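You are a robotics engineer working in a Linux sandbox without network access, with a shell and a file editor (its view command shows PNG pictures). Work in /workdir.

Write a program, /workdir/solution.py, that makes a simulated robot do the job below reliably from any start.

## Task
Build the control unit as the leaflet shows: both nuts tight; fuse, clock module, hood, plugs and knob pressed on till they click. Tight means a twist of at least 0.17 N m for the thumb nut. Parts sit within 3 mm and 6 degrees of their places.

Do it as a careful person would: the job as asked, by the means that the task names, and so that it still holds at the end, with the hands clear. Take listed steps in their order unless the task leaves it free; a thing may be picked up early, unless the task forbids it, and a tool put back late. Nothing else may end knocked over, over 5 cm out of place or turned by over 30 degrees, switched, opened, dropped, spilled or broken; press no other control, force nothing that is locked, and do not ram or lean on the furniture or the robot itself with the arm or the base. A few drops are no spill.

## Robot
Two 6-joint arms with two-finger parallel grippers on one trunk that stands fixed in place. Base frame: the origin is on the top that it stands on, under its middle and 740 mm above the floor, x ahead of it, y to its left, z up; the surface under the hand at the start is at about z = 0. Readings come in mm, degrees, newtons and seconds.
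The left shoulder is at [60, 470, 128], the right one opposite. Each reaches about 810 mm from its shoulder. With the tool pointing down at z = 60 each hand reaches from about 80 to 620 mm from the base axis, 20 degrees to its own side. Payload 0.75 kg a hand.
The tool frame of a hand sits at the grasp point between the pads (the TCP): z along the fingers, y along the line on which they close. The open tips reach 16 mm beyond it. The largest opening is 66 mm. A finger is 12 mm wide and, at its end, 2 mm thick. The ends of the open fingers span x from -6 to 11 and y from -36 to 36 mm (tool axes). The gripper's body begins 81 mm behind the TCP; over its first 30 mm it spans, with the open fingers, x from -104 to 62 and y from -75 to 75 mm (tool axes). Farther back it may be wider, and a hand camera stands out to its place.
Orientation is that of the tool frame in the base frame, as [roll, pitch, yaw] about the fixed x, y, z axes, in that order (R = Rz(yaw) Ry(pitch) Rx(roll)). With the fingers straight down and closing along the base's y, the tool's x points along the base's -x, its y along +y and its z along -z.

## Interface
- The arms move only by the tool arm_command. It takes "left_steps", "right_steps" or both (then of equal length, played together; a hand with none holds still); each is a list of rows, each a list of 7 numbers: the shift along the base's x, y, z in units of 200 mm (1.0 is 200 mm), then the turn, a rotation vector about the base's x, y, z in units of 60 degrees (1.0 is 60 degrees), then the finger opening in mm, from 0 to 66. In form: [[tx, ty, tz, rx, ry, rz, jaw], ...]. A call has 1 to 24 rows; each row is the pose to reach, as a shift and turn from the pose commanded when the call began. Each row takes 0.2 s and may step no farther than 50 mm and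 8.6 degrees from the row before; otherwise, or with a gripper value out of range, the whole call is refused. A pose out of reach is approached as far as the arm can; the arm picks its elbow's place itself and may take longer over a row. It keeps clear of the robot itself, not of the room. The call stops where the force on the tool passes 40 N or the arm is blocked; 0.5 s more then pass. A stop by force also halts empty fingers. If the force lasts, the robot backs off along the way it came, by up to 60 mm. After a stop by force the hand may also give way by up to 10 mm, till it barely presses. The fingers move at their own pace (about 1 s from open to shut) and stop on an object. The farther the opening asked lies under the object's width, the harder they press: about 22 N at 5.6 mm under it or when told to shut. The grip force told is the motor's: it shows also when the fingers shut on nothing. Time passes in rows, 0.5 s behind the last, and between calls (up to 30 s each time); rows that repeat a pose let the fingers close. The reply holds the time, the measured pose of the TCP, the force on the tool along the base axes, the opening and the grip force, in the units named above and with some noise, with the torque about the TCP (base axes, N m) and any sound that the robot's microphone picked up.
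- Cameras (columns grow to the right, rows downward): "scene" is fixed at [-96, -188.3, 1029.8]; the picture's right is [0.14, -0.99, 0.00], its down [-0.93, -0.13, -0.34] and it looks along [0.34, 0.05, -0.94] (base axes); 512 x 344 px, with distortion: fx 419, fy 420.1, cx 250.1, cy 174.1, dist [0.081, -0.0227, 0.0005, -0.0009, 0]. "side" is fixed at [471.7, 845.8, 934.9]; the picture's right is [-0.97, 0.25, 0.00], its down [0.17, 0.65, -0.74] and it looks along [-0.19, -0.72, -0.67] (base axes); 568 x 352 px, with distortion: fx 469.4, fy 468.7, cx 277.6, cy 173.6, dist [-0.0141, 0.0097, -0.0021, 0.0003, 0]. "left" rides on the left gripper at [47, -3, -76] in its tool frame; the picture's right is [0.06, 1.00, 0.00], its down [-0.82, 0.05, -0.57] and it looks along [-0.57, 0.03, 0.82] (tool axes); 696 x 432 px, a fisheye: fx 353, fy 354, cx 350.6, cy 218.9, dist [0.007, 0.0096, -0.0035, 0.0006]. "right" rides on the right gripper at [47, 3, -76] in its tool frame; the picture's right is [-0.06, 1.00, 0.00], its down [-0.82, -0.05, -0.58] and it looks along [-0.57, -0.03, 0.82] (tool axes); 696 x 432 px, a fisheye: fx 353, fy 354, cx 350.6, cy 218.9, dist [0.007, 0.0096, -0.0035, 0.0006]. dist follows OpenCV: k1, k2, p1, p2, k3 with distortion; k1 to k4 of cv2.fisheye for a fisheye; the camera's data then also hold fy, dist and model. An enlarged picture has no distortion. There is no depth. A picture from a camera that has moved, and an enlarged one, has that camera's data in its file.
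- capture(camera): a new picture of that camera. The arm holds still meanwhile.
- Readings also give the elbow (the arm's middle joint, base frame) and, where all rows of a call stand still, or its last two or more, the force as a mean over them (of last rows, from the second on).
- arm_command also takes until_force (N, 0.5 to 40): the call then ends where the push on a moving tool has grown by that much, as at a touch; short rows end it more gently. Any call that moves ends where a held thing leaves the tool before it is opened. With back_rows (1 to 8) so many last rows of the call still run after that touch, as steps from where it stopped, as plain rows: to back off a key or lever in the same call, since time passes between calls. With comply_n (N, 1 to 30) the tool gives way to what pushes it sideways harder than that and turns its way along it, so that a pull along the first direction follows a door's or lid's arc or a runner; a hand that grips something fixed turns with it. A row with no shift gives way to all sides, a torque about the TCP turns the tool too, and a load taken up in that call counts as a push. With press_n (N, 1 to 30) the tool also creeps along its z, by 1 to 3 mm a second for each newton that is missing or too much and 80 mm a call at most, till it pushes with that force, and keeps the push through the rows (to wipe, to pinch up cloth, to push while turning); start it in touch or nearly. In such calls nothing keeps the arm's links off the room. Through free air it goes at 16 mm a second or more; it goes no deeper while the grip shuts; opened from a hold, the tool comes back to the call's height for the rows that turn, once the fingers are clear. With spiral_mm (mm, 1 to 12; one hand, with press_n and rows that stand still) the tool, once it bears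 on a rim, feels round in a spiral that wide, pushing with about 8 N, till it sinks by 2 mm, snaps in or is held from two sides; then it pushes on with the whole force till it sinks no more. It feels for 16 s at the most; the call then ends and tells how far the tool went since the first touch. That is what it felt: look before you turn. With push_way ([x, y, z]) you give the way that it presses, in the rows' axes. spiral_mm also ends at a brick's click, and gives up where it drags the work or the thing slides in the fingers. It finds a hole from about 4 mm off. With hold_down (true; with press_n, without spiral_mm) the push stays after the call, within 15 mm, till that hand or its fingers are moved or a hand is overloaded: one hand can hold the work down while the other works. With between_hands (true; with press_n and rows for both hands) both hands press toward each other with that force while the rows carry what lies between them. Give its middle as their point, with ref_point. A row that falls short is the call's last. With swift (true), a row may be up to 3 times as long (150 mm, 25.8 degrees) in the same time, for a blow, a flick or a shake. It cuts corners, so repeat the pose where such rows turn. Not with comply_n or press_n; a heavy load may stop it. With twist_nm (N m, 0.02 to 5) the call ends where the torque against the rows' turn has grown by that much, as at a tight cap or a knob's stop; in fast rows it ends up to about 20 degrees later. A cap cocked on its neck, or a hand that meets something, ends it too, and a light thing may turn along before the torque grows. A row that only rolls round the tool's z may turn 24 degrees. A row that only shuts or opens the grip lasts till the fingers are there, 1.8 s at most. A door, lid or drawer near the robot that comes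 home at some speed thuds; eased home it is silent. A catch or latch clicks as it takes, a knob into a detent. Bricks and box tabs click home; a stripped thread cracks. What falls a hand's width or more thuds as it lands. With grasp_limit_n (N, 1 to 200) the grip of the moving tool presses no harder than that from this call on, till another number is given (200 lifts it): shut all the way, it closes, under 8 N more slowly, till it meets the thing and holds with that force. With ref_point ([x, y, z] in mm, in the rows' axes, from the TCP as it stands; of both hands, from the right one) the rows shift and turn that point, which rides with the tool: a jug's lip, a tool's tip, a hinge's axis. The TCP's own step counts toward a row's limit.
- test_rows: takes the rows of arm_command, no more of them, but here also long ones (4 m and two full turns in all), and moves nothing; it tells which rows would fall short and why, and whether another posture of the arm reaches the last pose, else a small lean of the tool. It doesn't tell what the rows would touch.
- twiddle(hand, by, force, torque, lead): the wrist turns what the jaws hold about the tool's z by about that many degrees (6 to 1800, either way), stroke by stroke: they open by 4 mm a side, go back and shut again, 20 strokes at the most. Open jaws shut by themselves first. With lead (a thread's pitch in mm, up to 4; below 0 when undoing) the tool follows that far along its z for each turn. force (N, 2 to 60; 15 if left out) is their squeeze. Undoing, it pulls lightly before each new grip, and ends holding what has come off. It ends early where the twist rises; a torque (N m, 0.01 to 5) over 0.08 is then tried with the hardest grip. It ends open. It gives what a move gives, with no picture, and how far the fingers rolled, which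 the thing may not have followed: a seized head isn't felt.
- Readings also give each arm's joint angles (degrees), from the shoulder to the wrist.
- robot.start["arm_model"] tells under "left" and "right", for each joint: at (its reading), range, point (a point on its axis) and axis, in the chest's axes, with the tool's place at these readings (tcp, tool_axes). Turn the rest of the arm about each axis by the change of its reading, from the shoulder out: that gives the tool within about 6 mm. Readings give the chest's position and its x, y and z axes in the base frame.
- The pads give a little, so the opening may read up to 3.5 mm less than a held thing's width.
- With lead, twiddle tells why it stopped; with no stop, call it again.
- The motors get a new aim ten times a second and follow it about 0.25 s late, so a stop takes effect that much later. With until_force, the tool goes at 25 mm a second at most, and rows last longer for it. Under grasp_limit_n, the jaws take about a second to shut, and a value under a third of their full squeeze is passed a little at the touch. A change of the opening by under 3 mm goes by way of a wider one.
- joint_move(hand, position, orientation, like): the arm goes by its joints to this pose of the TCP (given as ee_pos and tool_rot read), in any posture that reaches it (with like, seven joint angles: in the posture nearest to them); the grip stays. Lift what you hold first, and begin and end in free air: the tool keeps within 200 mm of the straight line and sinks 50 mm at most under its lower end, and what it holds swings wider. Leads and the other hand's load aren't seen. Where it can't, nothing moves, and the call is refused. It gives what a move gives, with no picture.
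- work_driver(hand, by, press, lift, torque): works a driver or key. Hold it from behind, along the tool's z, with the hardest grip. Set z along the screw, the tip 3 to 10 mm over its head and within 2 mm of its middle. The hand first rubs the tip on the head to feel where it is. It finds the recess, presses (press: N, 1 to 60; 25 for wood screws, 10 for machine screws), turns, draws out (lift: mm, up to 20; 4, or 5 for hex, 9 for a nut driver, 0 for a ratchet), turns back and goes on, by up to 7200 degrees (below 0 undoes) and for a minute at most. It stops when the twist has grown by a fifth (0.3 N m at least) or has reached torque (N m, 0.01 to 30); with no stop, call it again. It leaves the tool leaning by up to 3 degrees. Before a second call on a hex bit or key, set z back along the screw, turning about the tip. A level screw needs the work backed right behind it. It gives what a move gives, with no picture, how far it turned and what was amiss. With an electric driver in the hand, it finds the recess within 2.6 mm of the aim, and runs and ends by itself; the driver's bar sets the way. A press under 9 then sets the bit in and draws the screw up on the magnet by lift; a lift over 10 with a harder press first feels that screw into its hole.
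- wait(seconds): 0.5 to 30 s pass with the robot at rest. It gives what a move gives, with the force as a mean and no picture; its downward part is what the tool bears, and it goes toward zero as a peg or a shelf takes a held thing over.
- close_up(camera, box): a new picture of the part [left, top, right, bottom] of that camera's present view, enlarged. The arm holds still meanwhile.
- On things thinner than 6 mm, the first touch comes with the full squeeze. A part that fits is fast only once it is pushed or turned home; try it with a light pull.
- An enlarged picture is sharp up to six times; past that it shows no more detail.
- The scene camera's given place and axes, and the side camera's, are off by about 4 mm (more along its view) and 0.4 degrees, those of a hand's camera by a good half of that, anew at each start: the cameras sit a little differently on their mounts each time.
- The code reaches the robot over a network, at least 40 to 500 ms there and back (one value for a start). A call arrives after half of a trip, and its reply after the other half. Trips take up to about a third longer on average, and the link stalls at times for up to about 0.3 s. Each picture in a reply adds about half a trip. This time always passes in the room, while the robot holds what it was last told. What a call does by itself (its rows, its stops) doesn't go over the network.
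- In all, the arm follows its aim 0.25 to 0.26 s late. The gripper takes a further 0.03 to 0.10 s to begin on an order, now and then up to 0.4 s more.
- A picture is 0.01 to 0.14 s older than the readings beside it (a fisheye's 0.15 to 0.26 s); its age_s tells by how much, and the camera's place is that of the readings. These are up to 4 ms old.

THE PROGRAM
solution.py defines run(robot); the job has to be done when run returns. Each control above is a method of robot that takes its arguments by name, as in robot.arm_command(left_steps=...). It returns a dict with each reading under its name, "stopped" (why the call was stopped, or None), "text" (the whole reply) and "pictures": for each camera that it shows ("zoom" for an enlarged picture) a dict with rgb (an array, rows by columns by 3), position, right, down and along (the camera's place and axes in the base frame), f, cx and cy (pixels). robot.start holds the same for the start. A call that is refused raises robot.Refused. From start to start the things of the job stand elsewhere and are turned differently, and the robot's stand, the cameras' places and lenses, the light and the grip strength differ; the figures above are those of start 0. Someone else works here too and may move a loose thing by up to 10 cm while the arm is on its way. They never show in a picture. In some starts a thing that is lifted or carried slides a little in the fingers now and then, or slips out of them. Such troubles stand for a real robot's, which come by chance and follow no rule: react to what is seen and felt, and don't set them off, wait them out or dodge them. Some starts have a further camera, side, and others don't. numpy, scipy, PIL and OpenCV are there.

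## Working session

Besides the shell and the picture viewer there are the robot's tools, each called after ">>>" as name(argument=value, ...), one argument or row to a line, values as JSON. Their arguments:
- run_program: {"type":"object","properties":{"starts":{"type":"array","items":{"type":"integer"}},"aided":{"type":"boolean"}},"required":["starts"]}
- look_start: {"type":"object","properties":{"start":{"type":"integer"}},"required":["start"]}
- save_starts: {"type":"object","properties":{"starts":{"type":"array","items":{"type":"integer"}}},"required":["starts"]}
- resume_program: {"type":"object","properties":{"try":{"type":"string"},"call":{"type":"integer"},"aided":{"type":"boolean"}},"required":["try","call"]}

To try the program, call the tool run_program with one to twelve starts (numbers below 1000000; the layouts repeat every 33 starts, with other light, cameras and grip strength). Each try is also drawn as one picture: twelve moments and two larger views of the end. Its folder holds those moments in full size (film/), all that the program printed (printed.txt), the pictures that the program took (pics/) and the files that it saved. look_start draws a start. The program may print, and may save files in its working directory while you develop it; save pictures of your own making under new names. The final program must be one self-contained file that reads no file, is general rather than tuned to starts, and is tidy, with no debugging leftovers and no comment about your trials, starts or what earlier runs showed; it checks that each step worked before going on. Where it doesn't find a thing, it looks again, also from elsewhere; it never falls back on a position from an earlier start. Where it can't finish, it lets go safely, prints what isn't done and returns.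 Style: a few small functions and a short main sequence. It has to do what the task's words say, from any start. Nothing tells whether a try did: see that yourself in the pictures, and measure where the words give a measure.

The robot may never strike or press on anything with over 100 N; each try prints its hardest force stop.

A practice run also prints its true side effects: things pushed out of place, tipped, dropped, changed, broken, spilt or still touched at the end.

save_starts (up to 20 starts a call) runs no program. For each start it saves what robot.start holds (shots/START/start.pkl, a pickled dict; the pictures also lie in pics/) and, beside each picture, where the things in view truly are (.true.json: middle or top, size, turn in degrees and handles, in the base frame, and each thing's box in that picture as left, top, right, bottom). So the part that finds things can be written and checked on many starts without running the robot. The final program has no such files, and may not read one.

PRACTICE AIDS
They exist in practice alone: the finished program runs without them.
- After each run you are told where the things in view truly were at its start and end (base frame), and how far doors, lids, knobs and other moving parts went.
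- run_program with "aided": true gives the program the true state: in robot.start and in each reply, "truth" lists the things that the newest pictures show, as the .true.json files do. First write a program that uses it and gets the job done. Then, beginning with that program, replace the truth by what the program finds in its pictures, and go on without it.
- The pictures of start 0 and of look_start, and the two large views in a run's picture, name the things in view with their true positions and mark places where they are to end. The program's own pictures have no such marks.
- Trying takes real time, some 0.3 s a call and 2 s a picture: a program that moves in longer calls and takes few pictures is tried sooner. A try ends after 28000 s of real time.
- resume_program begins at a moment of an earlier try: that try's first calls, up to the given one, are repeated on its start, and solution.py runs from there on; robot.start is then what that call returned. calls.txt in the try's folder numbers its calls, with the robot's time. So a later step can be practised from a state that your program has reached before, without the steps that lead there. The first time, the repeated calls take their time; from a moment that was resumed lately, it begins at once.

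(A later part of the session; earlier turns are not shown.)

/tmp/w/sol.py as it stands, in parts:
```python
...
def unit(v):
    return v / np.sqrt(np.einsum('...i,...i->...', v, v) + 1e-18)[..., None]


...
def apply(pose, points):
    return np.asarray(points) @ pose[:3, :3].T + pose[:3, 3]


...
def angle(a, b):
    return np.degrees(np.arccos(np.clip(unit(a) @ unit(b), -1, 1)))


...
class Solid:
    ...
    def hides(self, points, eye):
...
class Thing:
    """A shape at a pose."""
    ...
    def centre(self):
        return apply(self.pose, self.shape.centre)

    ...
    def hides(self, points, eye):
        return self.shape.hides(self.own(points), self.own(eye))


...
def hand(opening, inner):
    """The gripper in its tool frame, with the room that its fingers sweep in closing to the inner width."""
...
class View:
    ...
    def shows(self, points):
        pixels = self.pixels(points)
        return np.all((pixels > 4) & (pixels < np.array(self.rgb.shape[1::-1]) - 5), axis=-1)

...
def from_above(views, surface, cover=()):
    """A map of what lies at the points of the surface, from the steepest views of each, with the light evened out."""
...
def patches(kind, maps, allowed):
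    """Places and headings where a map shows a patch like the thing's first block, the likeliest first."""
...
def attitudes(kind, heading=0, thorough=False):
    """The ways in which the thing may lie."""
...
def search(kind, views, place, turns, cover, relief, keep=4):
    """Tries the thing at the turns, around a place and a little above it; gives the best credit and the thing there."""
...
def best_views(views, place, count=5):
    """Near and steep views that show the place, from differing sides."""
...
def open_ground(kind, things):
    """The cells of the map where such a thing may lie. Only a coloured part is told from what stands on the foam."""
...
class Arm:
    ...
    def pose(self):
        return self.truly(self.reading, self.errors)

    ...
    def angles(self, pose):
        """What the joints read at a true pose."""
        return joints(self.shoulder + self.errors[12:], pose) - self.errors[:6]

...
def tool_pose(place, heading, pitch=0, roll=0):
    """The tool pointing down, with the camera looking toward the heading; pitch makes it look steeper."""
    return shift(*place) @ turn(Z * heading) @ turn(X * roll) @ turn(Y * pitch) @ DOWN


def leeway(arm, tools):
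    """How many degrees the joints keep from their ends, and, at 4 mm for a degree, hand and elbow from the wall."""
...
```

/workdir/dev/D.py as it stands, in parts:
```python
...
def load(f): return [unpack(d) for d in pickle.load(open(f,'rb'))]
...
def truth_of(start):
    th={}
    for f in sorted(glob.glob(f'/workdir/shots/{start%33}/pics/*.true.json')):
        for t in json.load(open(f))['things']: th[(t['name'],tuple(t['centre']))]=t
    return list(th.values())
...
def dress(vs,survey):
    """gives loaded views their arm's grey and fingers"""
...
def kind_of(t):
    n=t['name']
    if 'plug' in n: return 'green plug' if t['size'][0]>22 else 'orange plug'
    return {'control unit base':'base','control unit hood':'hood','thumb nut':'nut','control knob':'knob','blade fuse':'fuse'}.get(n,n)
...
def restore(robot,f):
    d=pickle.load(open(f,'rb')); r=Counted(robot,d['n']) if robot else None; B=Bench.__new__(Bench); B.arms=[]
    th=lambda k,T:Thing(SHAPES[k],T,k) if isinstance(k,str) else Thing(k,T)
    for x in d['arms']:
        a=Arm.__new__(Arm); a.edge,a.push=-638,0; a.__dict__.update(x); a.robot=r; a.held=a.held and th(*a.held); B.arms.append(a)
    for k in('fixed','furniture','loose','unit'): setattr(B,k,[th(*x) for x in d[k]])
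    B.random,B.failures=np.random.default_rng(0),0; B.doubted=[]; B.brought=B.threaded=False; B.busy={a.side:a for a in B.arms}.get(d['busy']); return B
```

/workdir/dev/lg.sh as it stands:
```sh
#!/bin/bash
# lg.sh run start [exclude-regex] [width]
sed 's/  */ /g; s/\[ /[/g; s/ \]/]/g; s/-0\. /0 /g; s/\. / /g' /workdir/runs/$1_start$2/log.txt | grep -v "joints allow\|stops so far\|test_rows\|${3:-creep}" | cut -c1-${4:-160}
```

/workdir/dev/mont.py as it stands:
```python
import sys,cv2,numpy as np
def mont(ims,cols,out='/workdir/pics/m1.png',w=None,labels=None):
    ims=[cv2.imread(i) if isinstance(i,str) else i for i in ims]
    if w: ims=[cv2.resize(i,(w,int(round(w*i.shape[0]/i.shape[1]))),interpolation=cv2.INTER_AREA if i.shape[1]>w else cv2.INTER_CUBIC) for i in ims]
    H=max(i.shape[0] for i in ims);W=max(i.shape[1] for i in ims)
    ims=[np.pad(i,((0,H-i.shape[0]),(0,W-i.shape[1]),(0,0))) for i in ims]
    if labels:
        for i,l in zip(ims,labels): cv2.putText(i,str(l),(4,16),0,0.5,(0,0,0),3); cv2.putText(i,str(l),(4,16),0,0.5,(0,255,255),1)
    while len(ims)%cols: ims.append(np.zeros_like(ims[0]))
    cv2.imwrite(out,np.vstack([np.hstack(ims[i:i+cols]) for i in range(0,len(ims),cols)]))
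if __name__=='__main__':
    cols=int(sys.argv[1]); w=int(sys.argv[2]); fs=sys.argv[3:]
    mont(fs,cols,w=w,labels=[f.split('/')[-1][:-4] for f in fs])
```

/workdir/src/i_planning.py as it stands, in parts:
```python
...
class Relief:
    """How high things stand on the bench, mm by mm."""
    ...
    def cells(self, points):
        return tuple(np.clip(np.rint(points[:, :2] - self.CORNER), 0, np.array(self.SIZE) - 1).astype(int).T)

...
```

View /workdir/pics/m1.png

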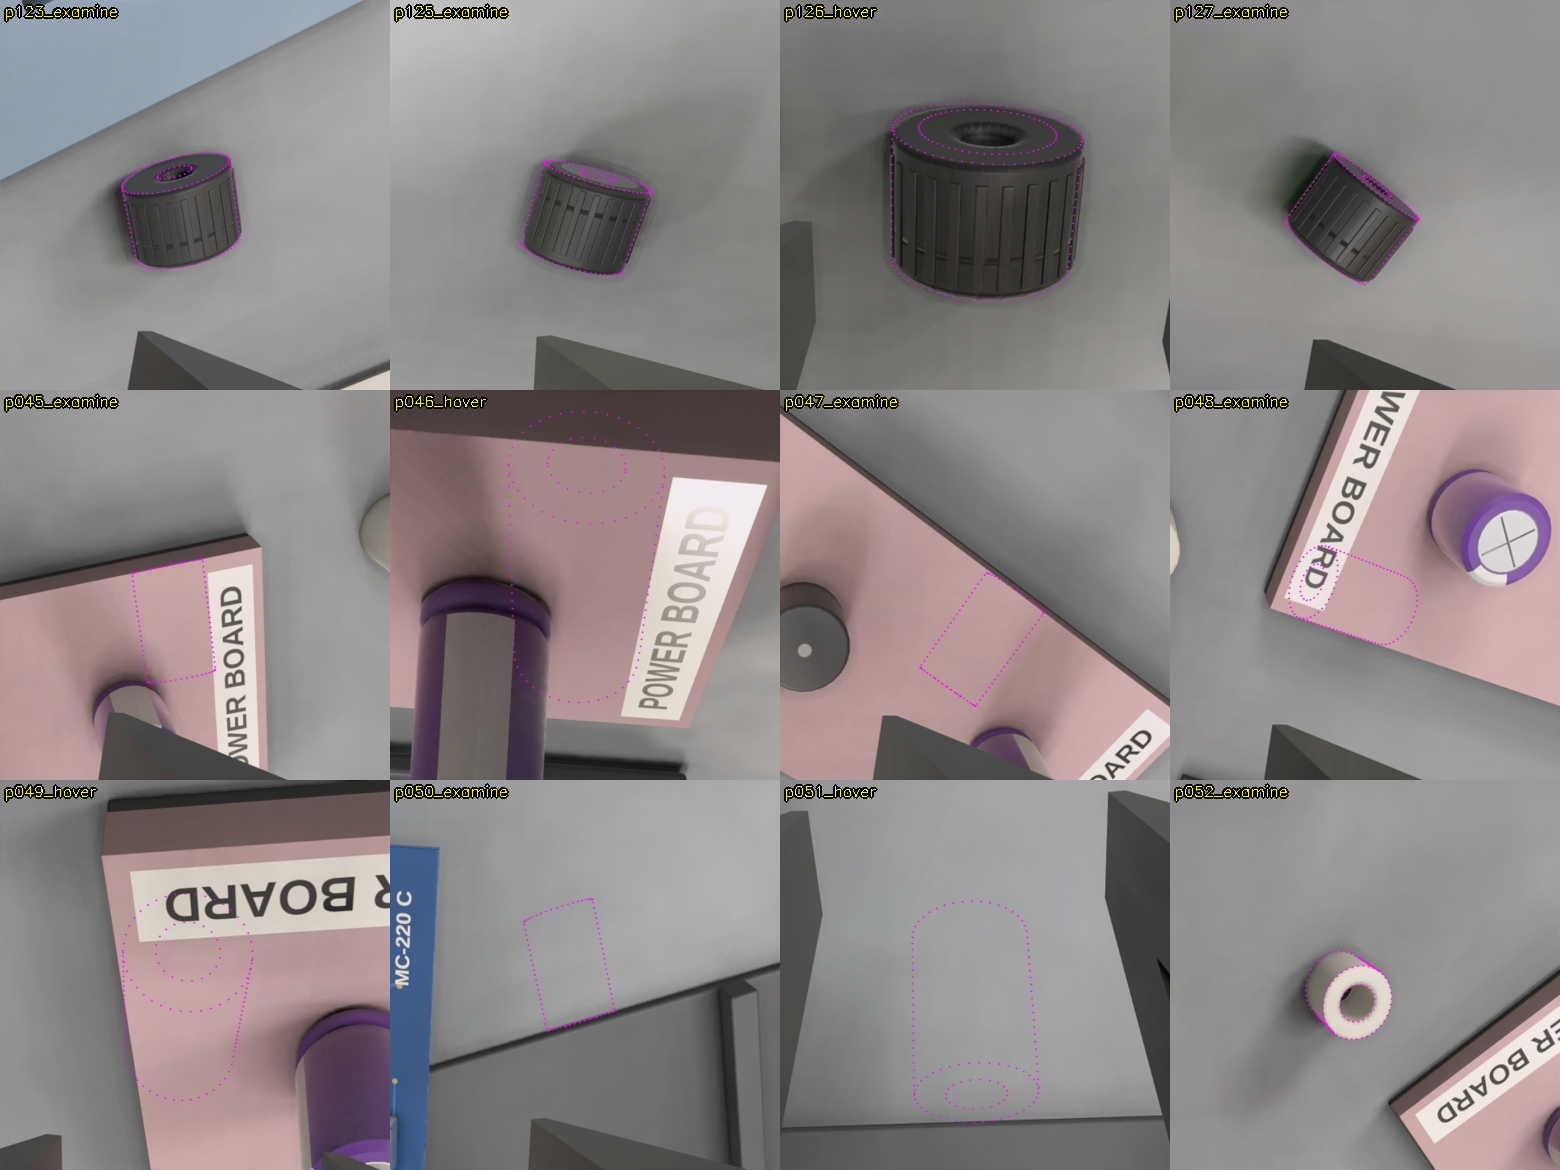

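```bash
cd /workdir && sed -n '/^def take_stock/,$p' src/h_survey.py src/e_search.py | head -70; grep -n "def " src/e_search.py src/h_survey.py src/e_fitting.py src/g_calibration.py; sed -n '/^def agreement/,/^$/p' src/e_fitting.py src/e_search.py
```

```text
def take_stock(views, wanted, known, doubted=(), level=0):
    """Finds things of the wanted kinds among the known ones: the large one by one, then the small, the surest first."""
    def near(thing, others):
        return sum(np.linalg.norm(thing.centre - other.centre) < 12 for other in others)

    found, wanted = [], list(wanted)
    for kinds in [[kind] for kind in wanted if not SHAPES[kind].small] + [[kind for kind in wanted if SHAPES[kind].small]]:
        rated = [pair for pair in candidates(kinds, views, known + found, level) if pair[0] > 0.15]
        for score, thing in sorted(rated, key=lambda pair: -pair[0] / (1 + near(pair[1], [t for t in doubted if t.kind == pair[1].kind]))):
            thing.dbg = (score, not near(thing, known + found) and thing.kind in wanted); take_stock.__dict__.setdefault('found', []).append((score, thing))  #DBG
            if thing.kind in wanted and not near(thing, known + found):
                found.append(thing)
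                wanted.remove(thing.kind)
    return found


# ---------------------------------------------------------------- searching for a shape

MAP_STEP = 2
MAP = np.stack(np.meshgrid(np.arange(-20, 680, MAP_STEP), np.arange(-680, 440, MAP_STEP), [0.0], indexing='ij'), -1)[:, :, 0]
ROUND = ('spacer', 'nut', 'knob')


def footprint(corners):
    """The cells of the map under the corners' outline."""
    outline = cv2.convexHull(np.int32(np.rint((corners[:, :2] - MAP[0, 0, :2]) / MAP_STEP)[:, ::-1]))
    return cv2.fillConvexPoly(np.zeros(MAP.shape[:2], np.uint8), outline, 1) > 0


def median(values, size):
    return cv2.medianBlur(np.uint8(np.clip(100 * values, 10, 255)), size) / np.float32(100)


def from_above(views, surface, cover=()):
    """A map of what lies at the points of the surface, from the steepest views of each, with the light evened out."""
    total, weights = 0, 1e-9
    coarse = surface[2::5, 2::5]
    for view in views:
        hidden = np.any([thing.hides(coarse.reshape(-1, 3), view.eye) for thing in [*view.cover, *cover]], axis=0)
        free = cv2.erode(np.float32(view.shows(coarse) & ~hidden.reshape(coarse.shape[:2])), None)
        weight = cv2.resize(free * np.float32(unit(view.eye - coarse)[..., 2].clip(0, 1) ** 10), MAP.shape[1::-1])[..., None]
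        total, weights = total + weight * view.tones(view.pixels(surface), 1), weights + weight
    tones = np.where(weights > 1e-4, total / weights, 1).astype(np.float32)
    return tones / cv2.resize(median(tones[2::5, 2::5, 1], 33), MAP.shape[1::-1])[..., None]


def signs(kind, tones):
    """From 0 to 1, how much each cell of a map looks like the thing."""
    if kind == 'spacer':
        return np.clip(3 * np.log(tones.min(2) / np.maximum(median(tones.min(2), 25), 0.95) + 1e-3), 0, 1)
    if kind == 'nut':
        return np.clip(2 * np.log(np.minimum(median(tones.max(2), 25), 1.05) / (tones.max(2) + 1e-3)), 0, 1)
    return likeness(tones, list(COLOURS).index('pale' if kind == 'hood' else SHAPES[kind].blocks[0][0]))


def patches(kind, maps, allowed):
    """Places and headings where a map shows a patch like the thing's first block, the likeliest first."""
    shape = SHAPES[kind]
    half = np.full(2, 0.45 * np.sort(shape.size)[1]) if shape.small else np.ptp(shape.blocks[0][1], axis=0)[:2] / 2
    reach = int((np.hypot(*half) + 16) / MAP_STEP)
    cells = MAP_STEP * np.stack(np.mgrid[-reach:reach + 1, -reach:reach + 1], -1)
    score, best = np.zeros((2, *allowed.shape))
    for likely in [np.float32(np.where(allowed, signs(kind, tones), 0.2)) for tones in maps]:
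        for heading in [0] if shape.small else range(0, 180, 4):
            outside = np.linalg.norm(cells, axis=2) - half[0] if shape.small else (abs(cells @ turn(Z * heading)[:2, :2]) - half).max(2)
            inner, ring = outside < 0, (outside > 6) & (outside < 12)
            match = cv2.filter2D(likely, -1, np.float32(inner / inner.sum() - ring / ring.sum()))
            score, best = np.maximum(match, score), np.where(match > score, heading, best)
    peaks = np.argwhere((score == cv2.dilate(score, np.ones((11, 11) if shape.small else (25, 25)))) & (score > 0.1) & (allowed | (not shape.small)))
    return [(MAP[i, j], best[i, j]) for i, j in sorted(peaks, key=lambda p: -score[tuple(p)])]
src/e_search.py:10:def footprint(corners):
src/e_search.py:16:def median(values, size):
src/e_search.py:20:def from_above(views, surface, cover=()):
src/e_search.py:33:def signs(kind, tones):
src/e_search.py:42:def patches(kind, maps, allowed):
src/e_search.py:59:def attitudes(kind, heading=0, thorough=False):
src/e_search.py:78:    def __init__(self, view, place, scale, colours):
src/e_search.py:91:    def read(self, maps, layers, points, shifts):
src/e_search.py:100:def settled(thing, relief):
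src/e_search.py:111:def credit(thing, views, cover, relief):
src/e_search.py:124:def search(kind, views, place, turns, cover, relief, keep=4):
src/e_search.py:154:def best_views(views, place, count=5):
src/e_search.py:156:    def worth(view):
src/e_search.py:169:def open_ground(kind, things):
src/h_survey.py:18:def park(arm):
src/h_survey.py:22:def survey(arms, aside):
src/h_survey.py:36:def leaflets(points):
src/h_survey.py:50:def candidates(kinds, views, known, level):
src/h_survey.py:65:def take_stock(views, wanted, known, doubted=(), level=0):
src/h_survey.py:67:    def near(thing, others):
src/e_fitting.py:5:def likeness(tones, colours):
src/e_fitting.py:14:def seen(thing, spots, view, cover, limit=700):
src/e_fitting.py:25:def outward(thing, spots, eye):
src/e_fitting.py:32:def edge_offsets(view, spots, points, across, reach):
src/e_fitting.py:49:def fit(things, views, reach, cover=(), spread=(10, 10, 10, 15, 15, 15), axes=np.eye(4)):
src/e_fitting.py:77:def agreeing_step(slope, offsets, strengths, steps, span, trust, state):
src/e_fitting.py:90:def outline(thing, views, cover=()):
src/e_fitting.py:101:def agreement(thing, views, cover=()):
src/g_calibration.py:9:def features(view, mask):
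src/g_calibration.py:16:def matches(first, second):
src/g_calibration.py:23:def clear_mask(views):
src/g_calibration.py:30:def calibrate(arms, views):
src/g_calibration.py:37:    def cameras(errors):
src/g_calibration.py:40:    def sights(errors):
src/g_calibration.py:47:    def misses(errors):
src/g_calibration.py:75:def bench_grey(views):
src/g_calibration.py:84:def bench_edge(views):
def agreement(thing, views, cover=()):
    """From 0 to 1, how well the views bear out the thing's edges and colours."""
    colours = [np.zeros(5)]
    for view in views:
        spots, points = seen(thing, thing.shape.faces, view, cover, 400)
        if len(points) >= 8:
            colours.append(likeness(view.tones(view.pixels(points)[None], 1), spots.colours)[0][spots.colours > 0])
    return outline(thing, views, cover) * np.concatenate(colours).mean()
```

```bash
cd /workdir && for s in 42 37 39; do echo "== $s"; dev/lg.sh 035 $s "creep\|bear\|close in" 200 | grep -B4 "TROUBLE" | grep -v "^guide\|^in hand\|^track\|^probe\|^home\|^placed\|^--" | cut -c1-190; done; sed -n 1,64p src/h_survey.py; cat dev/t_inv.py
```

```text
== 42
 ** heard: snap
checkpoint 2 call 196 clock 325.70
examine left [0.3 -0.5 -2 -0.6 -0.6 -1.] tilt 0.86 0.70 0.70 o 0.81 [0 0 1.6] [p17]
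hover [0.1 0 0 0 0 -0.] 0.01 tilt 0.06 [2.1 -2.7 24.5] [p18]
TROUBLE spacer: the spacer is not where it was 
 ** heard: snap
checkpoint 6 call 439 clock 686.80
examine right [0 0 0 0 0 0.] tilt 0.00 0.00 0.00 o 0.00 [0 0 -0.3] [p45]
TROUBLE spacer: the spacer is not where it was 
checkpoint 7 call 548 clock 876.10
examine right [-1.7 2 -7 0.3 2.2 -0.6] tilt 89.67 0.16 0.14 o 0.65 [0 0 2.8] [p53]
TROUBLE spacer: the spacer is not where it was 
== 37
checkpoint 5 call 329 clock 531.70
examine right [0.8 -10.4 -6.8 -71.1 -3.6 -3.4] tilt 19.35 0.37 0.51 o 0.68 [0 0 0.5] [p40]
hover [0.2 0.4 0 0 0 -0.] 0.48 tilt 6.85 [0 5.5 23.6] [p41]
TROUBLE clock module: the clock module is not where it was 
shut [-3 -1.3 0.5 0.4 -0.1 -0.4] 23.00 23.40
down [-0.3 0.7 0.2 -0.2 -0.2 -0.5]
examine left [-6.4 -7.4 -12.8 -66 -118.1 117.7] tilt 8.03 0.60 0.62 o 0.67 [0 0 -0.5] [p44]
hover [0.1 -0.1 0 0 0 -0.] 0.01 tilt 0.05 [-3.4 0 24.5] [p45]
TROUBLE clock module: the clock module is not where it was 
== 39
checkpoint 1 call 98 clock 165.10
examine left [0 -0.2 1.3 -1.3 2.2 -1.] tilt 90.62 0.71 0.72 o 0.78 [0 0 -1.] [p8]
hover [-0.3 0.3 0 0 0 0.5] 0.84 tilt 0.03 [0 13.7 -2.4] [p9]
shut [-1.3 1.7 1.1 0.1 0.2 0.4] 17.80 14.30
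TROUBLE fuse: the fingers missed the fuse 
survey tray:0.23 foam:0.49 rack:0.51 hood:0.63 logi:0.46 disp:0.30 nut:0.61 cloc:0.61 spac:0.55 gree:0.54 spac:0.53 spac:0.52 oran:0.48 spac:0.48 fuse:0.44 nut:0.41 knob:0.37
examine left [0.4 -0.1 0.6 0.4 -2.3 1.] tilt 90.32 0.69 0.69 o 0.73 [0 0 -0.6] [p10]
hover [0.1 -0.4 0 0 0 -0.3] 0.82 tilt 0.02 [0 13.7 -2.4] [p11]
shut [-1 2.8 1.1 0.5 0.4 0.2] 17.90 14.30
TROUBLE fuse: the fingers missed the fuse 
checkpoint 3 call 381 clock 639.60
examine right [4.7 0.7 -4.4 -64.4 -66.8 -83.1] tilt 7.74 0.27 0.31 o 0.40 [0 0 -2.2] [p25]
TROUBLE spacer: the spacer is not where it was 


# ---------------------------------------------------------------- survey

PARKED = {'left': (300, 380, 230, -20, 0, 0), 'right': (300, -380, 230, 20, 0, 0)}
SURVEY = {
    'left': [(310, 220, 240, 80, 35, -20), (320, 110, 260, 50, 35, -10), (220, 60, 250, 0, 30, -20), (340, 110, 240, -50, 5, 10),
             (310, 180, 260, -90, 25, 10), (380, 50, 260, 170, 35, 0), (280, 20, 250, 165, 25, 10), (250, 200, 210, -150, 25, 0),
             (380, 280, 220, -60, 10, 0)],
    'right': [(320, -330, 250, 60, 20, 0), (380, -370, 250, 150, 35, 0), (290, -230, 250, -170, 15, 0), (290, -50, 260, -170, 35, -10),
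              (300, -50, 230, -40, 30, -10), (240, -300, 240, 20, 30, 10), (180, -280, 260, 10, 20, -15), (300, -440, 260, -140, 35, 10),
              (400, -380, 240, -120, 30, 10)],
}
# The heights at which a kind is looked for, and at how many places.
SOUGHT = {'hood': ([70], 5), 'rack': ([8], 3), 'fuse': ([5], 2), 'nut': ([13], 8), 'spacer': ([13, 22], 12)}


def park(arm):
    arm.swing(tool_pose(PARKED[arm.side][:3], *PARKED[arm.side][3:]))


def survey(arms, aside):
    """Pictures of the whole bench from both hands."""
    views = []
    for arm in arms:
        park(arm)
    for arm in arms:
        for station in SURVEY[arm.side]:
            arm.swing(tool_pose(station[:3] + aside, *station[3:]), jaw=66)
            arm.call('wait', seconds=0.5)
            views.append(arm.snapshot())
        park(arm)
    return views


def leaflets(points):
    """The two sheets that lean back behind the work, side by side, from the features seen on them."""
    points = points[(points[:, 0] > 460) & (points[:, 2] > 32)]
    tall = np.sort(points[points[:, 2] > 85, 1])
    between = tall[2:-2][np.diff(tall[2:-2]).argmax():][:2].mean()
    for side in (-1, 1):
        x, y, z = points[side * (points[:, 1] - between) > 0].T
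        feet = np.c_[x - z * np.tan(np.radians(30)), y, 0 * z]
        poses = [shift(*foot) @ turn(Z * heading) for foot in feet[::len(feet) // 30 + 1] for heading in range(-15, 16)]
        pose = max(poses, key=lambda pose: (abs(apply(inverse(pose), feet)[:, 0]) < 3).sum())
        across, along, _ = apply(inverse(pose), feet).T
        yield Thing(SHAPES['leaflet'], pose @ shift(0, side * (np.sort(side * along[abs(across) < 3])[1] + 200), 0), 'leaflet')


def candidates(kinds, views, known, level):
    """The credit and the thing at each of the likeliest places for one of these kinds."""
    relief, tall = Relief(known), [thing for thing in known if thing.shape.size[2] > 75]
    furniture = Relief([thing for thing in known if thing.kind in FURNITURE])
    surface = MAP + Z * np.minimum(furniture.heights[furniture.cells(MAP.reshape(-1, 3))], 14).reshape(*MAP.shape[:2], 1)
    for sought in set(kinds) - {'knob'} | ({'nut', 'spacer'} if 'knob' in kinds else set()):
        heights, count = SOUGHT.get(sought, ([13], 2))
        maps = [from_above(views, (surface if SHAPES[sought].small else MAP + Z * level) + Z * height, tall) for height in heights]
        for place, heading in patches(sought, maps, open_ground(sought, known))[:count]:
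            near = best_views(views, place + Z * (level + heights[0]))
            for kind in set(kinds) & {sought, 'knob' * (sought in ROUND)} if len(near) > 1 else []:
                score, thing = search(kind, near, place + Z * level, attitudes(kind, heading), known, relief)
                yield score, settled(thing, relief)


import sys; sys.path[:0]=['/workdir/dev']
from D import *
import S
def cloud(s,sv):
    f=f'/workdir/data/cloud{s}.pkl'
    if os.path.exists(f): return pickle.load(open(f,'rb'))
    found=[features(v,v.mask) for v in sv]; P=[]
    for i,j in itertools.combinations(range(len(sv)),2):
        a,b=matches(found[i],found[j])
        if len(a)<8: continue
        a=a@sv[i].pose[:3,:3].T; b=b@sv[j].pose[:3,:3].T; n=np.cross(a,b); t=sv[j].eye-sv[i].eye
        depth=(np.cross(t,b)*n).sum(1)/(n*n).sum(1); ok=(abs(unit(n)@t)<0.7)&(np.linalg.norm(n,axis=1)>0.15)&(depth>0)
        P.append((sv[i].eye+depth[:,None]*a)[ok])
    P=np.vstack(P); dump(P,f); return P
WANT=['tray','foam','hood','supply board','logic board','display board','base','rack','fuse','green plug','orange plug','clock module','knob','nut','nut',*['spacer']*4]
for s in map(int,sys.argv[1:]):
    sv=load(f'/workdir/data/survey{s}.pkl'); dress(sv,sv); W=true_things(s); P=cloud(s,sv); t0=time.time()
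    B=Bench(FakeRobot(s)); L=list(leaflets(P)); take_stock.found=[]; F=take_stock(sv,['tray','foam'],B.fixed+L)
    F+=[Thing(SHAPES['jig'], shift(285, t.pose[1, 3], 0)) for t in F if t.kind == 'foam']
    U=take_stock(sv,['base'],B.fixed+L+F)
    K=L+F+U+take_stock(sv,[k for k in WANT if k not in('tray','foam','base')],B.fixed+L+F+U); txt=[]
    for t in K:
        if t.kind in('','leaflet'): continue
        m=[w for w in W if w.kind==t.kind]; sc=t.dbg[0]
        if not m: txt.append('%s?%.2f'%(t.kind[:4],sc)); continue
        w=min(m,key=lambda w:np.linalg.norm(w.centre-t.centre)); d=np.linalg.norm(w.centre-t.centre); a=angle(w.pose[:3,2],t.pose[:3,2])
        if t.kind=='spacer': a=min(a,180-a)
        if t.kind not in ROUND: b=angle(w.pose[:3,0],t.pose[:3,0]); a=max(a,b if t.shape.radius>30 else min(b,180-b))
        txt.append('%s%.2f'%(t.kind[:4],sc)+('' if d<3 and a<12 else '[OFF %.0fmm %.0fdeg]'%(d,a)))
    miss=[k for k in set(WANT) if [t.kind for t in K].count(k)<WANT.count(k)]
    rej=max([(round(q,2),t.kind) for q,t in take_stock.found if not t.dbg[1] and all(np.linalg.norm(t.centre-w.centre)>12 for w in W)]+[(0,'')])
    print(s,'%.0fs'%(time.time()-t0),' '.join(txt),'MISSING'*bool(miss),miss or '','rej',rej,flush=True)
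```

>>> save_starts(
  starts=[20,21,22,23,24,25,26,27,28,29,30,31,32],
)

```text
shots/20: start.pkl, pics/000_scene.true.json, pics/000_right.true.json, pics/000_left.true.json, pics/000_side.true.json
shots/21: start.pkl, pics/000_scene.true.json, pics/000_right.true.json, pics/000_left.true.json, pics/000_side.true.json
shots/22: start.pkl, pics/000_scene.true.json, pics/000_right.true.json, pics/000_left.true.json, pics/000_side.true.json
shots/23: start.pkl, pics/000_scene.true.json, pics/000_right.true.json, pics/000_left.true.json, pics/000_side.true.json
shots/24: start.pkl, pics/000_scene.true.json, pics/000_right.true.json, pics/000_left.true.json, pics/000_side.true.json
shots/25: start.pkl, pics/000_scene.true.json, pics/000_right.true.json, pics/000_left.true.json, pics/000_side.true.json
shots/26: start.pkl, pics/000_scene.true.json, pics/000_right.true.json, pics/000_left.true.json, pics/000_side.true.json
shots/27: start.pkl, pics/000_scene.true.json, pics/000_right.true.json, pics/000_left.true.json, pics/000_side.true.json
shots/28: start.pkl, pics/000_scene.true.json, pics/000_right.true.json, pics/000_left.true.json, pics/000_side.true.json
shots/29: start.pkl, pics/000_scene.true.json, pics/000_right.true.json, pics/000_left.true.json, pics/000_side.true.json
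shots/30: start.pkl, pics/000_scene.true.json, pics/000_right.true.json, pics/000_left.true.json, pics/000_side.true.json
shots/31: start.pkl, pics/000_scene.true.json, pics/000_right.true.json, pics/000_left.true.json, pics/000_side.true.json
shots/32: start.pkl, pics/000_scene.true.json, pics/000_right.true.json, pics/000_left.true.json, pics/000_side.true.json
```

```bash
cd /tmp/w && cat > t.py <<'E'
import sys; sys.path[:0]=['/workdir/dev']
from D import *
for r in sorted(glob.glob('/workdir/runs/03[45]_start*')):
    s=int(r.split('start')[1]); B=restore(None,r+'/ck_1.pkl'); T=[(kind_of(t),np.array(t['centre']),t) for t in truth_of(s) if 'centre' in t]
    T=[t for t in T if t[0] in SHAPES and t[0] not in('base','supply board')]
    miss=[(k,c.round().tolist()) for k,c,_ in T if not any(l.kind==k and np.linalg.norm(l.centre-c)<12 for l in B.loose)]
    false=[(l.kind,l.centre.round().tolist()) for l in B.loose if not any(l.kind==k and np.linalg.norm(l.centre-c)<12 for k,c,_ in T)]
    print(s,len(T),len(glob.glob(r+'/survey*')),'miss',miss,'false',false)
E
python3 t.py; grep -h "^survey" /workdir/runs/035_start42/log.txt
```

```text
20 14 7 miss [] false []
21 14 1 miss [] false []
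22 14 5 miss [('nut', [348.0, 80.0, 21.0])] false [('nut', [275.0, -512.0, 13.0])]
23 14 2 miss [] false []
24 14 1 miss [] false []
25 14 2 miss [('nut', [405.0, 169.0, 21.0])] false [('nut', [245.0, -442.0, 12.0])]
26 14 3 miss [] false []
27 14 3 miss [] false []
28 14 2 miss [] false []
29 14 3 miss [] false []
30 14 6 miss [('spacer', [180.0, 310.0, 11.0])] false [('spacer', [230.0, 313.0, 18.0])]
31 14 1 miss [] false []
32 14 6 miss [] false []
33 14 1 miss [] false []
34 14 5 miss [] false []
36 14 1 miss [] false []
37 14 3 miss [] false []
39 14 4 miss [] false []
40 14 5 miss [] false []
41 14 1 miss [] false []
42 14 4 miss [] false []
43 14 1 miss [] false []
survey tray:0.47 foam:0.49 rack:0.54 hood:0.59 supp:0.57 logi:0.49 disp:0.53 cloc:0.65 spac:0.61 oran:0.57 spac:0.57 fuse:0.56 spac:0.56 spac:0.52 nut:0.50 gree:0.46 knob:0.46 nut:0.38
survey tray:0.47 foam:0.49 rack:0.54 hood:0.58 logi:0.48 disp:0.54 cloc:0.64 spac:0.58 spac:0.57 spac:0.55 nut:0.54 spac:0.53 oran:0.51 gree:0.46 knob:0.46 nut:0.41
survey tray:0.48 foam:0.49 rack:0.58 hood:0.60 disp:0.53 spac:0.55 nut:0.55 oran:0.50 knob:0.48 gree:0.46 nut:0.37 spac:0.30
survey tray:0.49 foam:0.48 rack:0.54 hood:0.60 disp:0.53 oran:0.52 nut:0.50 knob:0.46 gree:0.46 nut:0.36 spac:0.53
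```

```bash
cd /tmp/w && cat > t.py <<'E'
import sys; sys.path[:0]=['/workdir/dev']
from D import *
def probe(r,sv,ck,kind,where):
    r='/workdir/runs/'+r; B=restore(None,f'{r}/ck_{ck}.pkl'); views=load(f'{r}/survey{sv}.pkl'); dress(views,views)
    known=B.fixed+B.furniture+B.unit+[t for t in B.loose if not t.shape.small]
    relief, tall = Relief(known), [thing for thing in known if thing.shape.size[2] > 75]
    furniture = Relief([thing for thing in known if thing.kind in FURNITURE])
    surface = MAP + Z * np.minimum(furniture.heights[furniture.cells(MAP.reshape(-1, 3))], 14).reshape(*MAP.shape[:2], 1)
    heights,count=SOUGHT[kind]; maps=[from_above(views,surface+Z*h,tall) for h in heights]; og=open_ground(kind,known)
    P=patches(kind,maps,og)
    for w in where:
        d=[np.linalg.norm(p[:2]-w[:2]) for p,_ in P]; i=int(np.argmin(d)); place=P[i][0]
        near=best_views(views,place+Z*heights[0]); sc,t=search(kind,near,place,attitudes(kind,0),known,relief)
        print(r[-11:],sv,w,'rank',i,'of',len(P),'d %.1f'%d[i],'views',len(near),'score %.2f'%sc,t.centre.round(),round(angle(t.pose[:3,2],Z)),flush=True)
    im=np.hstack([np.clip(m*110,0,255)[...,::-1]*np.where(og,1,0.6)[...,None] for m in maps]).astype(np.uint8).copy()
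    for k,(p,_) in enumerate(P[:count]): cv2.circle(im,tuple(int(v) for v in ((p[:2]-MAP[0,0,:2])/2)[::-1]),8,(255,0,255),1)
    cv2.imwrite(f'/tmp/w/map_{r[-2:]}_{sv}.png',im)
probe('035_start30',0,1,'spacer',[(180,310)])
probe('035_start30',1,7,'spacer',[(180,310)])
probe('035_start30',3,7,'spacer',[(180,310)])
probe('035_start42',2,6,'spacer',[(440,54),(235,194),(250,56),(142,-66)])
probe('034_start22',0,1,'nut',[(348,80)])
probe('034_start25',0,1,'nut',[(405,169)])
E
python3 t.py; cd /workdir; python3 dev/mont.py 1 1400 /tmp/w/map_30_0.png /tmp/w/map_42_2.png
```

```text
035_start30 0 (180, 310) rank 4 of 52 d 6.0 views 0 score 0.00 [175. 311.  11.] 0Traceback (most recent call last):
  File "/tmp/w/t.py", line 19, in <module>
    probe('035_start30',1,7,'spacer',[(180,310)])
    ~~~~~^^^^^^^^^^^^^^^^^^^^^^^^^^^^^^^^^^^^^^^^
  File "/tmp/w/t.py", line 4, in probe
    r='/workdir/runs/'+r; B=restore(None,f'{r}/ck_{ck}.pkl'); views=load(f'{r}/survey{sv}.pkl'); dress(views,views)
                                                                                                 ~~~~~^^^^^^^^^^^^^
  File "/workdir/dev/D.py", line 34, in dress
    uv=v.pixels(G[v.shows(G)&(unit(v.pose[:3,3]-G)[...,2]>0.62)]).astype(int); uv=uv[v.mask[uv[:,1],uv[:,0]]>0]; px.append(v.rgb[uv[:,1],uv[:,0]])
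                                                                                     ^^^^^^
AttributeError: 'View' object has no attribute 'mask'
[ WARN:0@0.017] global loadsave.cpp:275 findDecoder imread_('/tmp/w/map_42_2.png'): can't open/read file: check file path/integrity
Traceback (most recent call last):
  File "/workdir/dev/mont.py", line 13, in <module>
    mont(fs,cols,w=w,labels=[f.split('/')[-1][:-4] for f in fs])
    ~~~~^^^^^^^^^^^^^^^^^^^^^^^^^^^^^^^^^^^^^^^^^^^^^^^^^^^^^^^^
  File "/workdir/dev/mont.py", line 4, in mont
    if w: ims=[cv2.resize(i,(w,int(round(w*i.shape[0]/i.shape[1]))),interpolation=cv2.INTER_AREA if i.shape[1]>w else cv2.INTER_CUBIC) for i in ims]
                                           ^^^^^^^
AttributeError: 'NoneType' object has no attribute 'shape'
```

View /workdir/pics/m1.png

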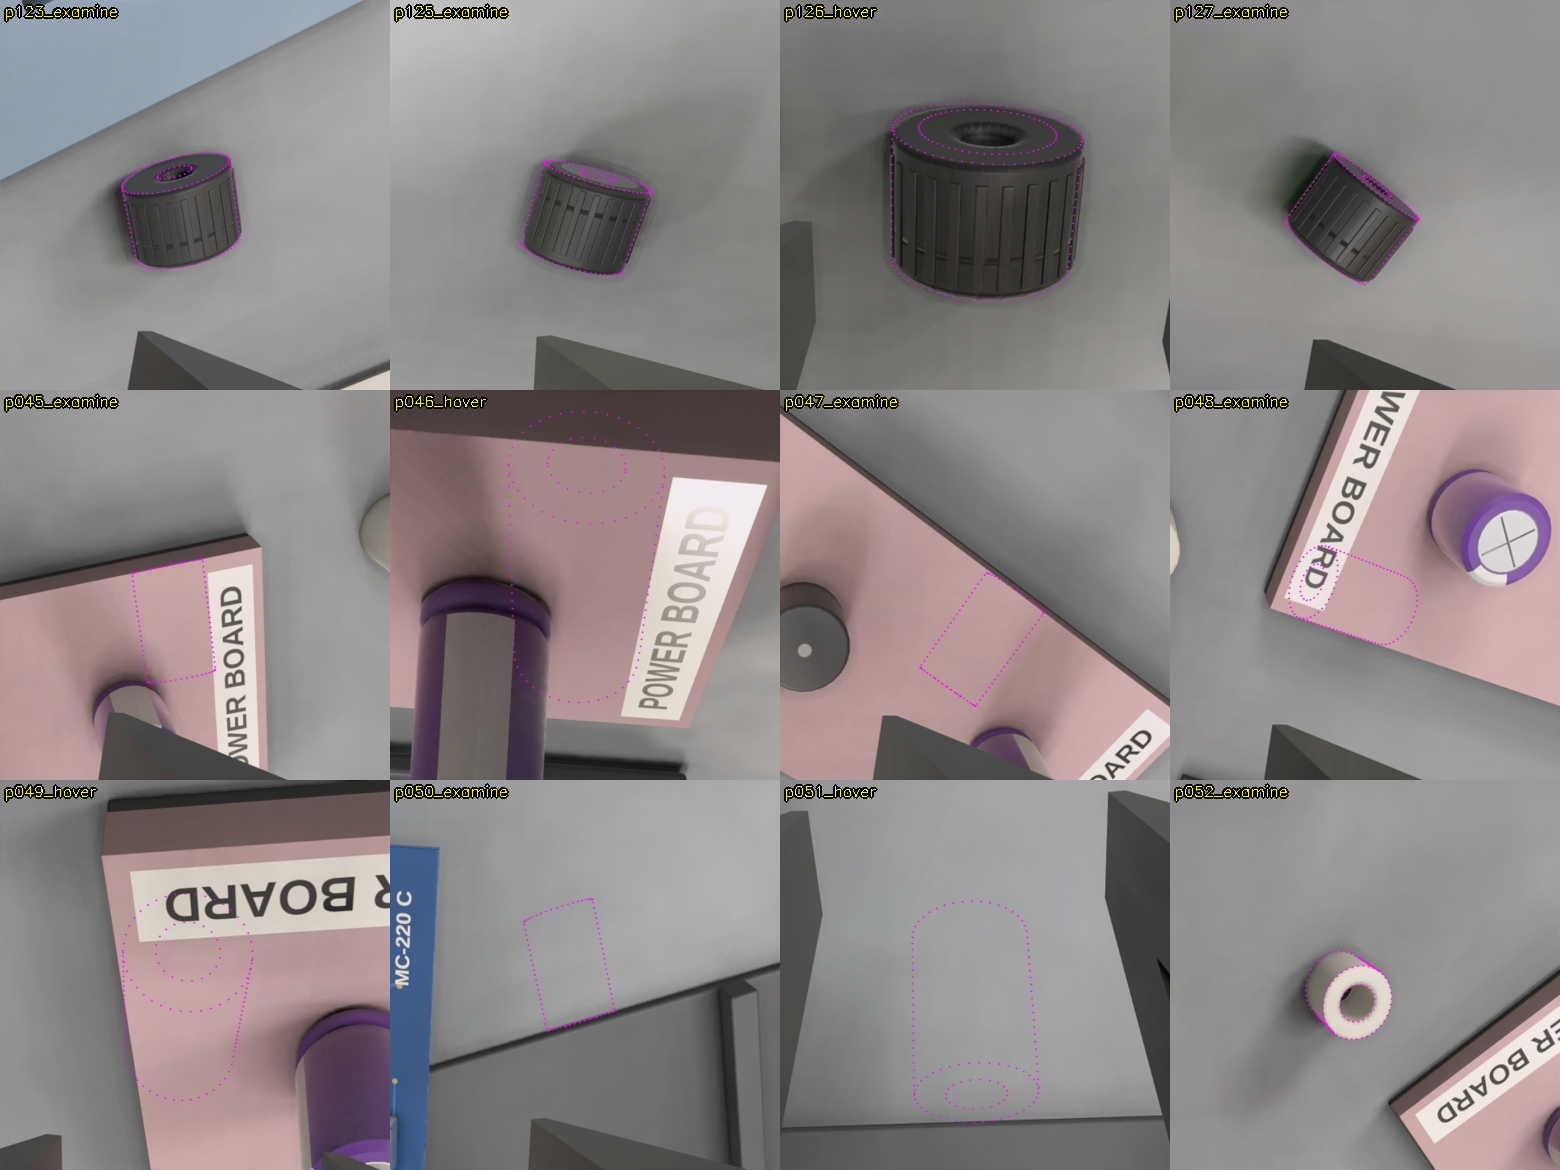

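```bash
cd /tmp/w && sed -i 's/dress(views,views)/dress(views,load(f"{r}\/survey0.pkl"))/; /^probe(.035_start30/d' t.py && python3 t.py; cat > c.py <<'E'
import sys; sys.path[:0]=['/workdir/dev']
from D import *
r='/workdir/runs/035_start30'; views=load(r+'/survey0.pkl'); dress(views,views); B=restore(None,r+'/ck_1.pkl')
G=np.stack(np.meshgrid(np.arange(-20,640,10.),np.arange(-640,420,10.),[13],indexing='ij'),-1)[:,:,0]
def cover(views):
    n=np.zeros(G.shape[:2]); P=G.reshape(-1,3)
    for v in views:
        ok=np.ones(len(P),bool)
        for d in (X,Y,-X,-Y): ok&=v.shows(P+12*d)&~v.cover[0].hides(P+12*d,v.eye)
        ok&=(np.linalg.norm(P-v.eye,axis=1)<480)&(unit(v.eye-P)[:,2]>0.6)
        n+=ok.reshape(n.shape)
    return n
if __name__=='__main__':
    n=cover(views); im=cv2.applyColorMap(np.uint8(np.clip(n,0,5)*51),cv2.COLORMAP_JET); im=cv2.resize(im,None,fx=10,fy=10,interpolation=0)
    for s in range(33):
        for t in truth_of(s):
            if 'centre' in t and kind_of(t) in SHAPES: c=t['centre']; cv2.circle(im,(int(c[1]+645),int(c[0]+25)),3,(0,0,0) if SHAPES[kind_of(t)].small else (255,255,255),-1)
    cv2.imwrite('/workdir/pics/m1.png',im[::-1,::-1])
E
python3 c.py
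```

```text
035_start42 2 (440, 54) rank 3 of 38 d 0.0 views 5 score 0.53 [439.  54.  13.] 1
035_start42 2 (235, 194) rank 37 of 38 d 21.0 views 4 score 0.08 [256. 197.   8.] 90
035_start42 2 (250, 56) rank 0 of 38 d 52.2 views 5 score 0.54 [245. 107.  22.] 86
035_start42 2 (142, -66) rank 19 of 38 d 104.7 views 4 score 0.11 [ 151. -161.    0.] 78
034_start22 0 (348, 80) rank 1 of 51 d 6.0 views 5 score 0.35 [354.  80.  21.] 4
034_start25 0 (405, 169) rank 1 of 56 d 3.2 views 5 score 0.45 [407. 168.  21.] 4
```

View /workdir/pics/m1.png

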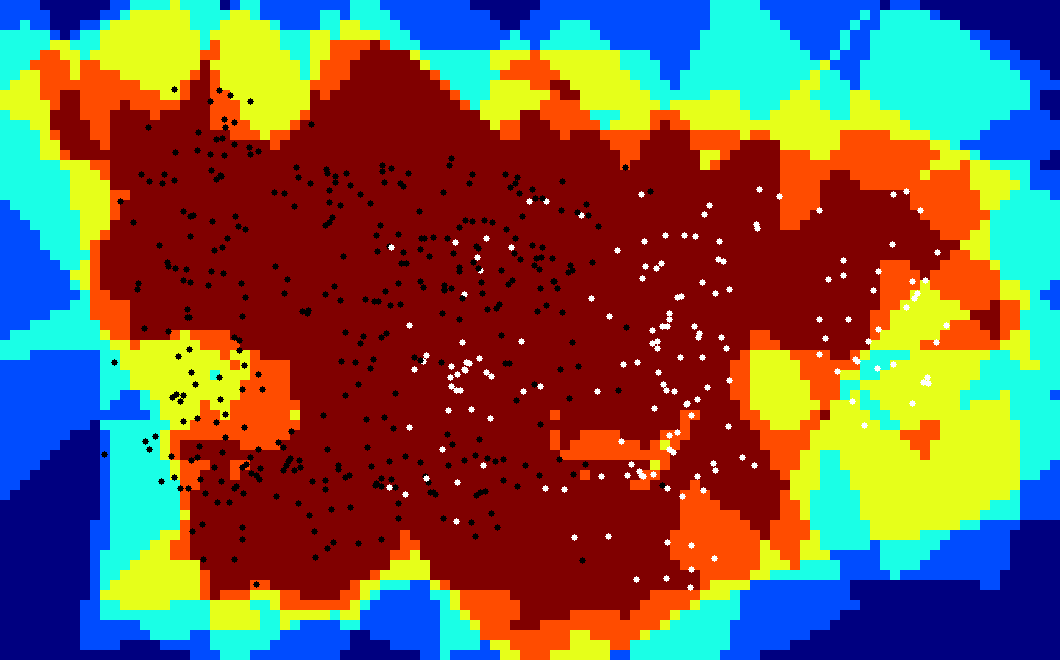

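```bash
cd /tmp/w && cat > c2.py <<'E'
from c import *
import c, copy
rng=np.random.default_rng(0)
def fake(a,st):
    T=tool_pose(st[:3],*st[3:]); v=copy.copy([v for v in views if v.side==a.side][0]); old=v.pose; v.pose=T@a.mount
    v.cover=[Thing(v.cover[0].shape,T)]; v.__dict__.pop('eye',None); return v,T
need=np.zeros(G.shape[:2]); need[(G[...,0]>40)&(G[...,0]<560)&(G[...,1]>-520)&(G[...,1]<345)]=1
for a in B.arms: need[np.linalg.norm(G[...,:2]-a.shoulder[:2],axis=-1)<125]=0
need[np.linalg.norm(G[...,:2],axis=-1)<70]=0; need[(G[...,0]>490)&(G[...,1]<100)]=0; need[G[...,1]<-250]*=0.5
n=cover(views); cost=lambda n:(need*np.maximum(4-n,0)**2).sum(); print(cost(n))
c.G=G
cands=[]
for a in B.arms:
    k=0
    while k<130:
        sg=1 if a.side=='left' else -1
        st=(rng.integers(18,40)*10,sg*rng.integers(10,46)*10,rng.integers(22,27)*10,rng.integers(-18,18)*10,rng.integers(1,8)*5,rng.integers(-2,3)*10)
        v,T=fake(a,st); H=apply(T,hand(66,66).corners)
        if leeway(a,T)<12 or np.linalg.norm(H[:,:2]-a.shoulder[:2],axis=1).min()<150 or np.linalg.norm(H[:,:2],axis=1).min()<120 or H[:,0].max()>500: continue
        k+=1; cands.append((a,st,cover([v]),a.angles(T).round()))
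for i in range(4):
    a,st,m,q=min(cands,key=lambda x:cost(n+x[2])); n=n+m; print(a.side,tuple(map(int,st)),q,cost(n))
for a in B.arms: print([a.angles(tool_pose(s[:3],*s[3:])).round().tolist() for s in SURVEY[a.side]], a.angles(tool_pose(PARKED[a.side][:3],*PARKED[a.side][3:])).round())
im=cv2.applyColorMap(np.uint8(np.clip(n,0,5)*51),cv2.COLORMAP_JET); im=cv2.resize(im,None,fx=6,fy=6,interpolation=0); cv2.imwrite('/workdir/pics/m1.png',im[::-1,::-1])
E
time python3 c2.py
```

```text
1989.0
left (370, 190, 230, -160, 25, -20) [-55.  17.  72.  28. 103. 114.] 885.0
left (330, 360, 230, -150, 15, -10) [-34. -13. 105.  16.  91. 118.] 372.0
left (270, 230, 220, -100, 25, -10) [-55.   8.  86.  10. 113.  50.] 180.0
right (390, -420, 250, 140, 20, 20) [  25.   -2.   93.  -29.   97. -120.] 68.5
[[-30.0, -20.0, 117.0, -33.0, 58.0, -91.0], [-38.0, 8.0, 80.0, -37.0, 85.0, -83.0], [-53.0, 15.0, 72.0, -37.0, 97.0, -49.0], [-55.0, 25.0, 52.0, 8.0, 110.0, -2.0], [-59.0, 15.0, 68.0, 21.0, 115.0, 36.0], [-62.0, 19.0, 65.0, 27.0, 76.0, 127.0], [-69.0, 13.0, 73.0, 14.0, 74.0, 123.0], [-69.0, -5.0, 102.0, 23.0, 89.0, 80.0], [-32.0, 8.0, 81.0, 3.0, 101.0, 29.0]] [-20. -20. 109.  -1.  91.   1.]
[[35.0, -1.0, 90.0, -11.0, 109.0, -26.0], [36.0, -17.0, 111.0, -35.0, 72.0, -107.0], [53.0, -13.0, 101.0, -12.0, 80.0, -136.0], [73.0, 6.0, 84.0, -31.0, 66.0, -108.0], [49.0, 32.0, 49.0, 29.0, 107.0, 100.0], [33.0, -5.0, 99.0, 14.0, 112.0, 13.0], [55.0, -10.0, 99.0, 2.0, 115.0, 50.0], [-8.0, -44.0, 127.0, 20.0, 66.0, 126.0], [5.0, -18.0, 112.0, 20.0, 61.0, 117.0]] [ 22. -20. 110.  -2.  89.   2.]
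real	0m12.620s
user	0m9.754s
sys	0m2.746s
```

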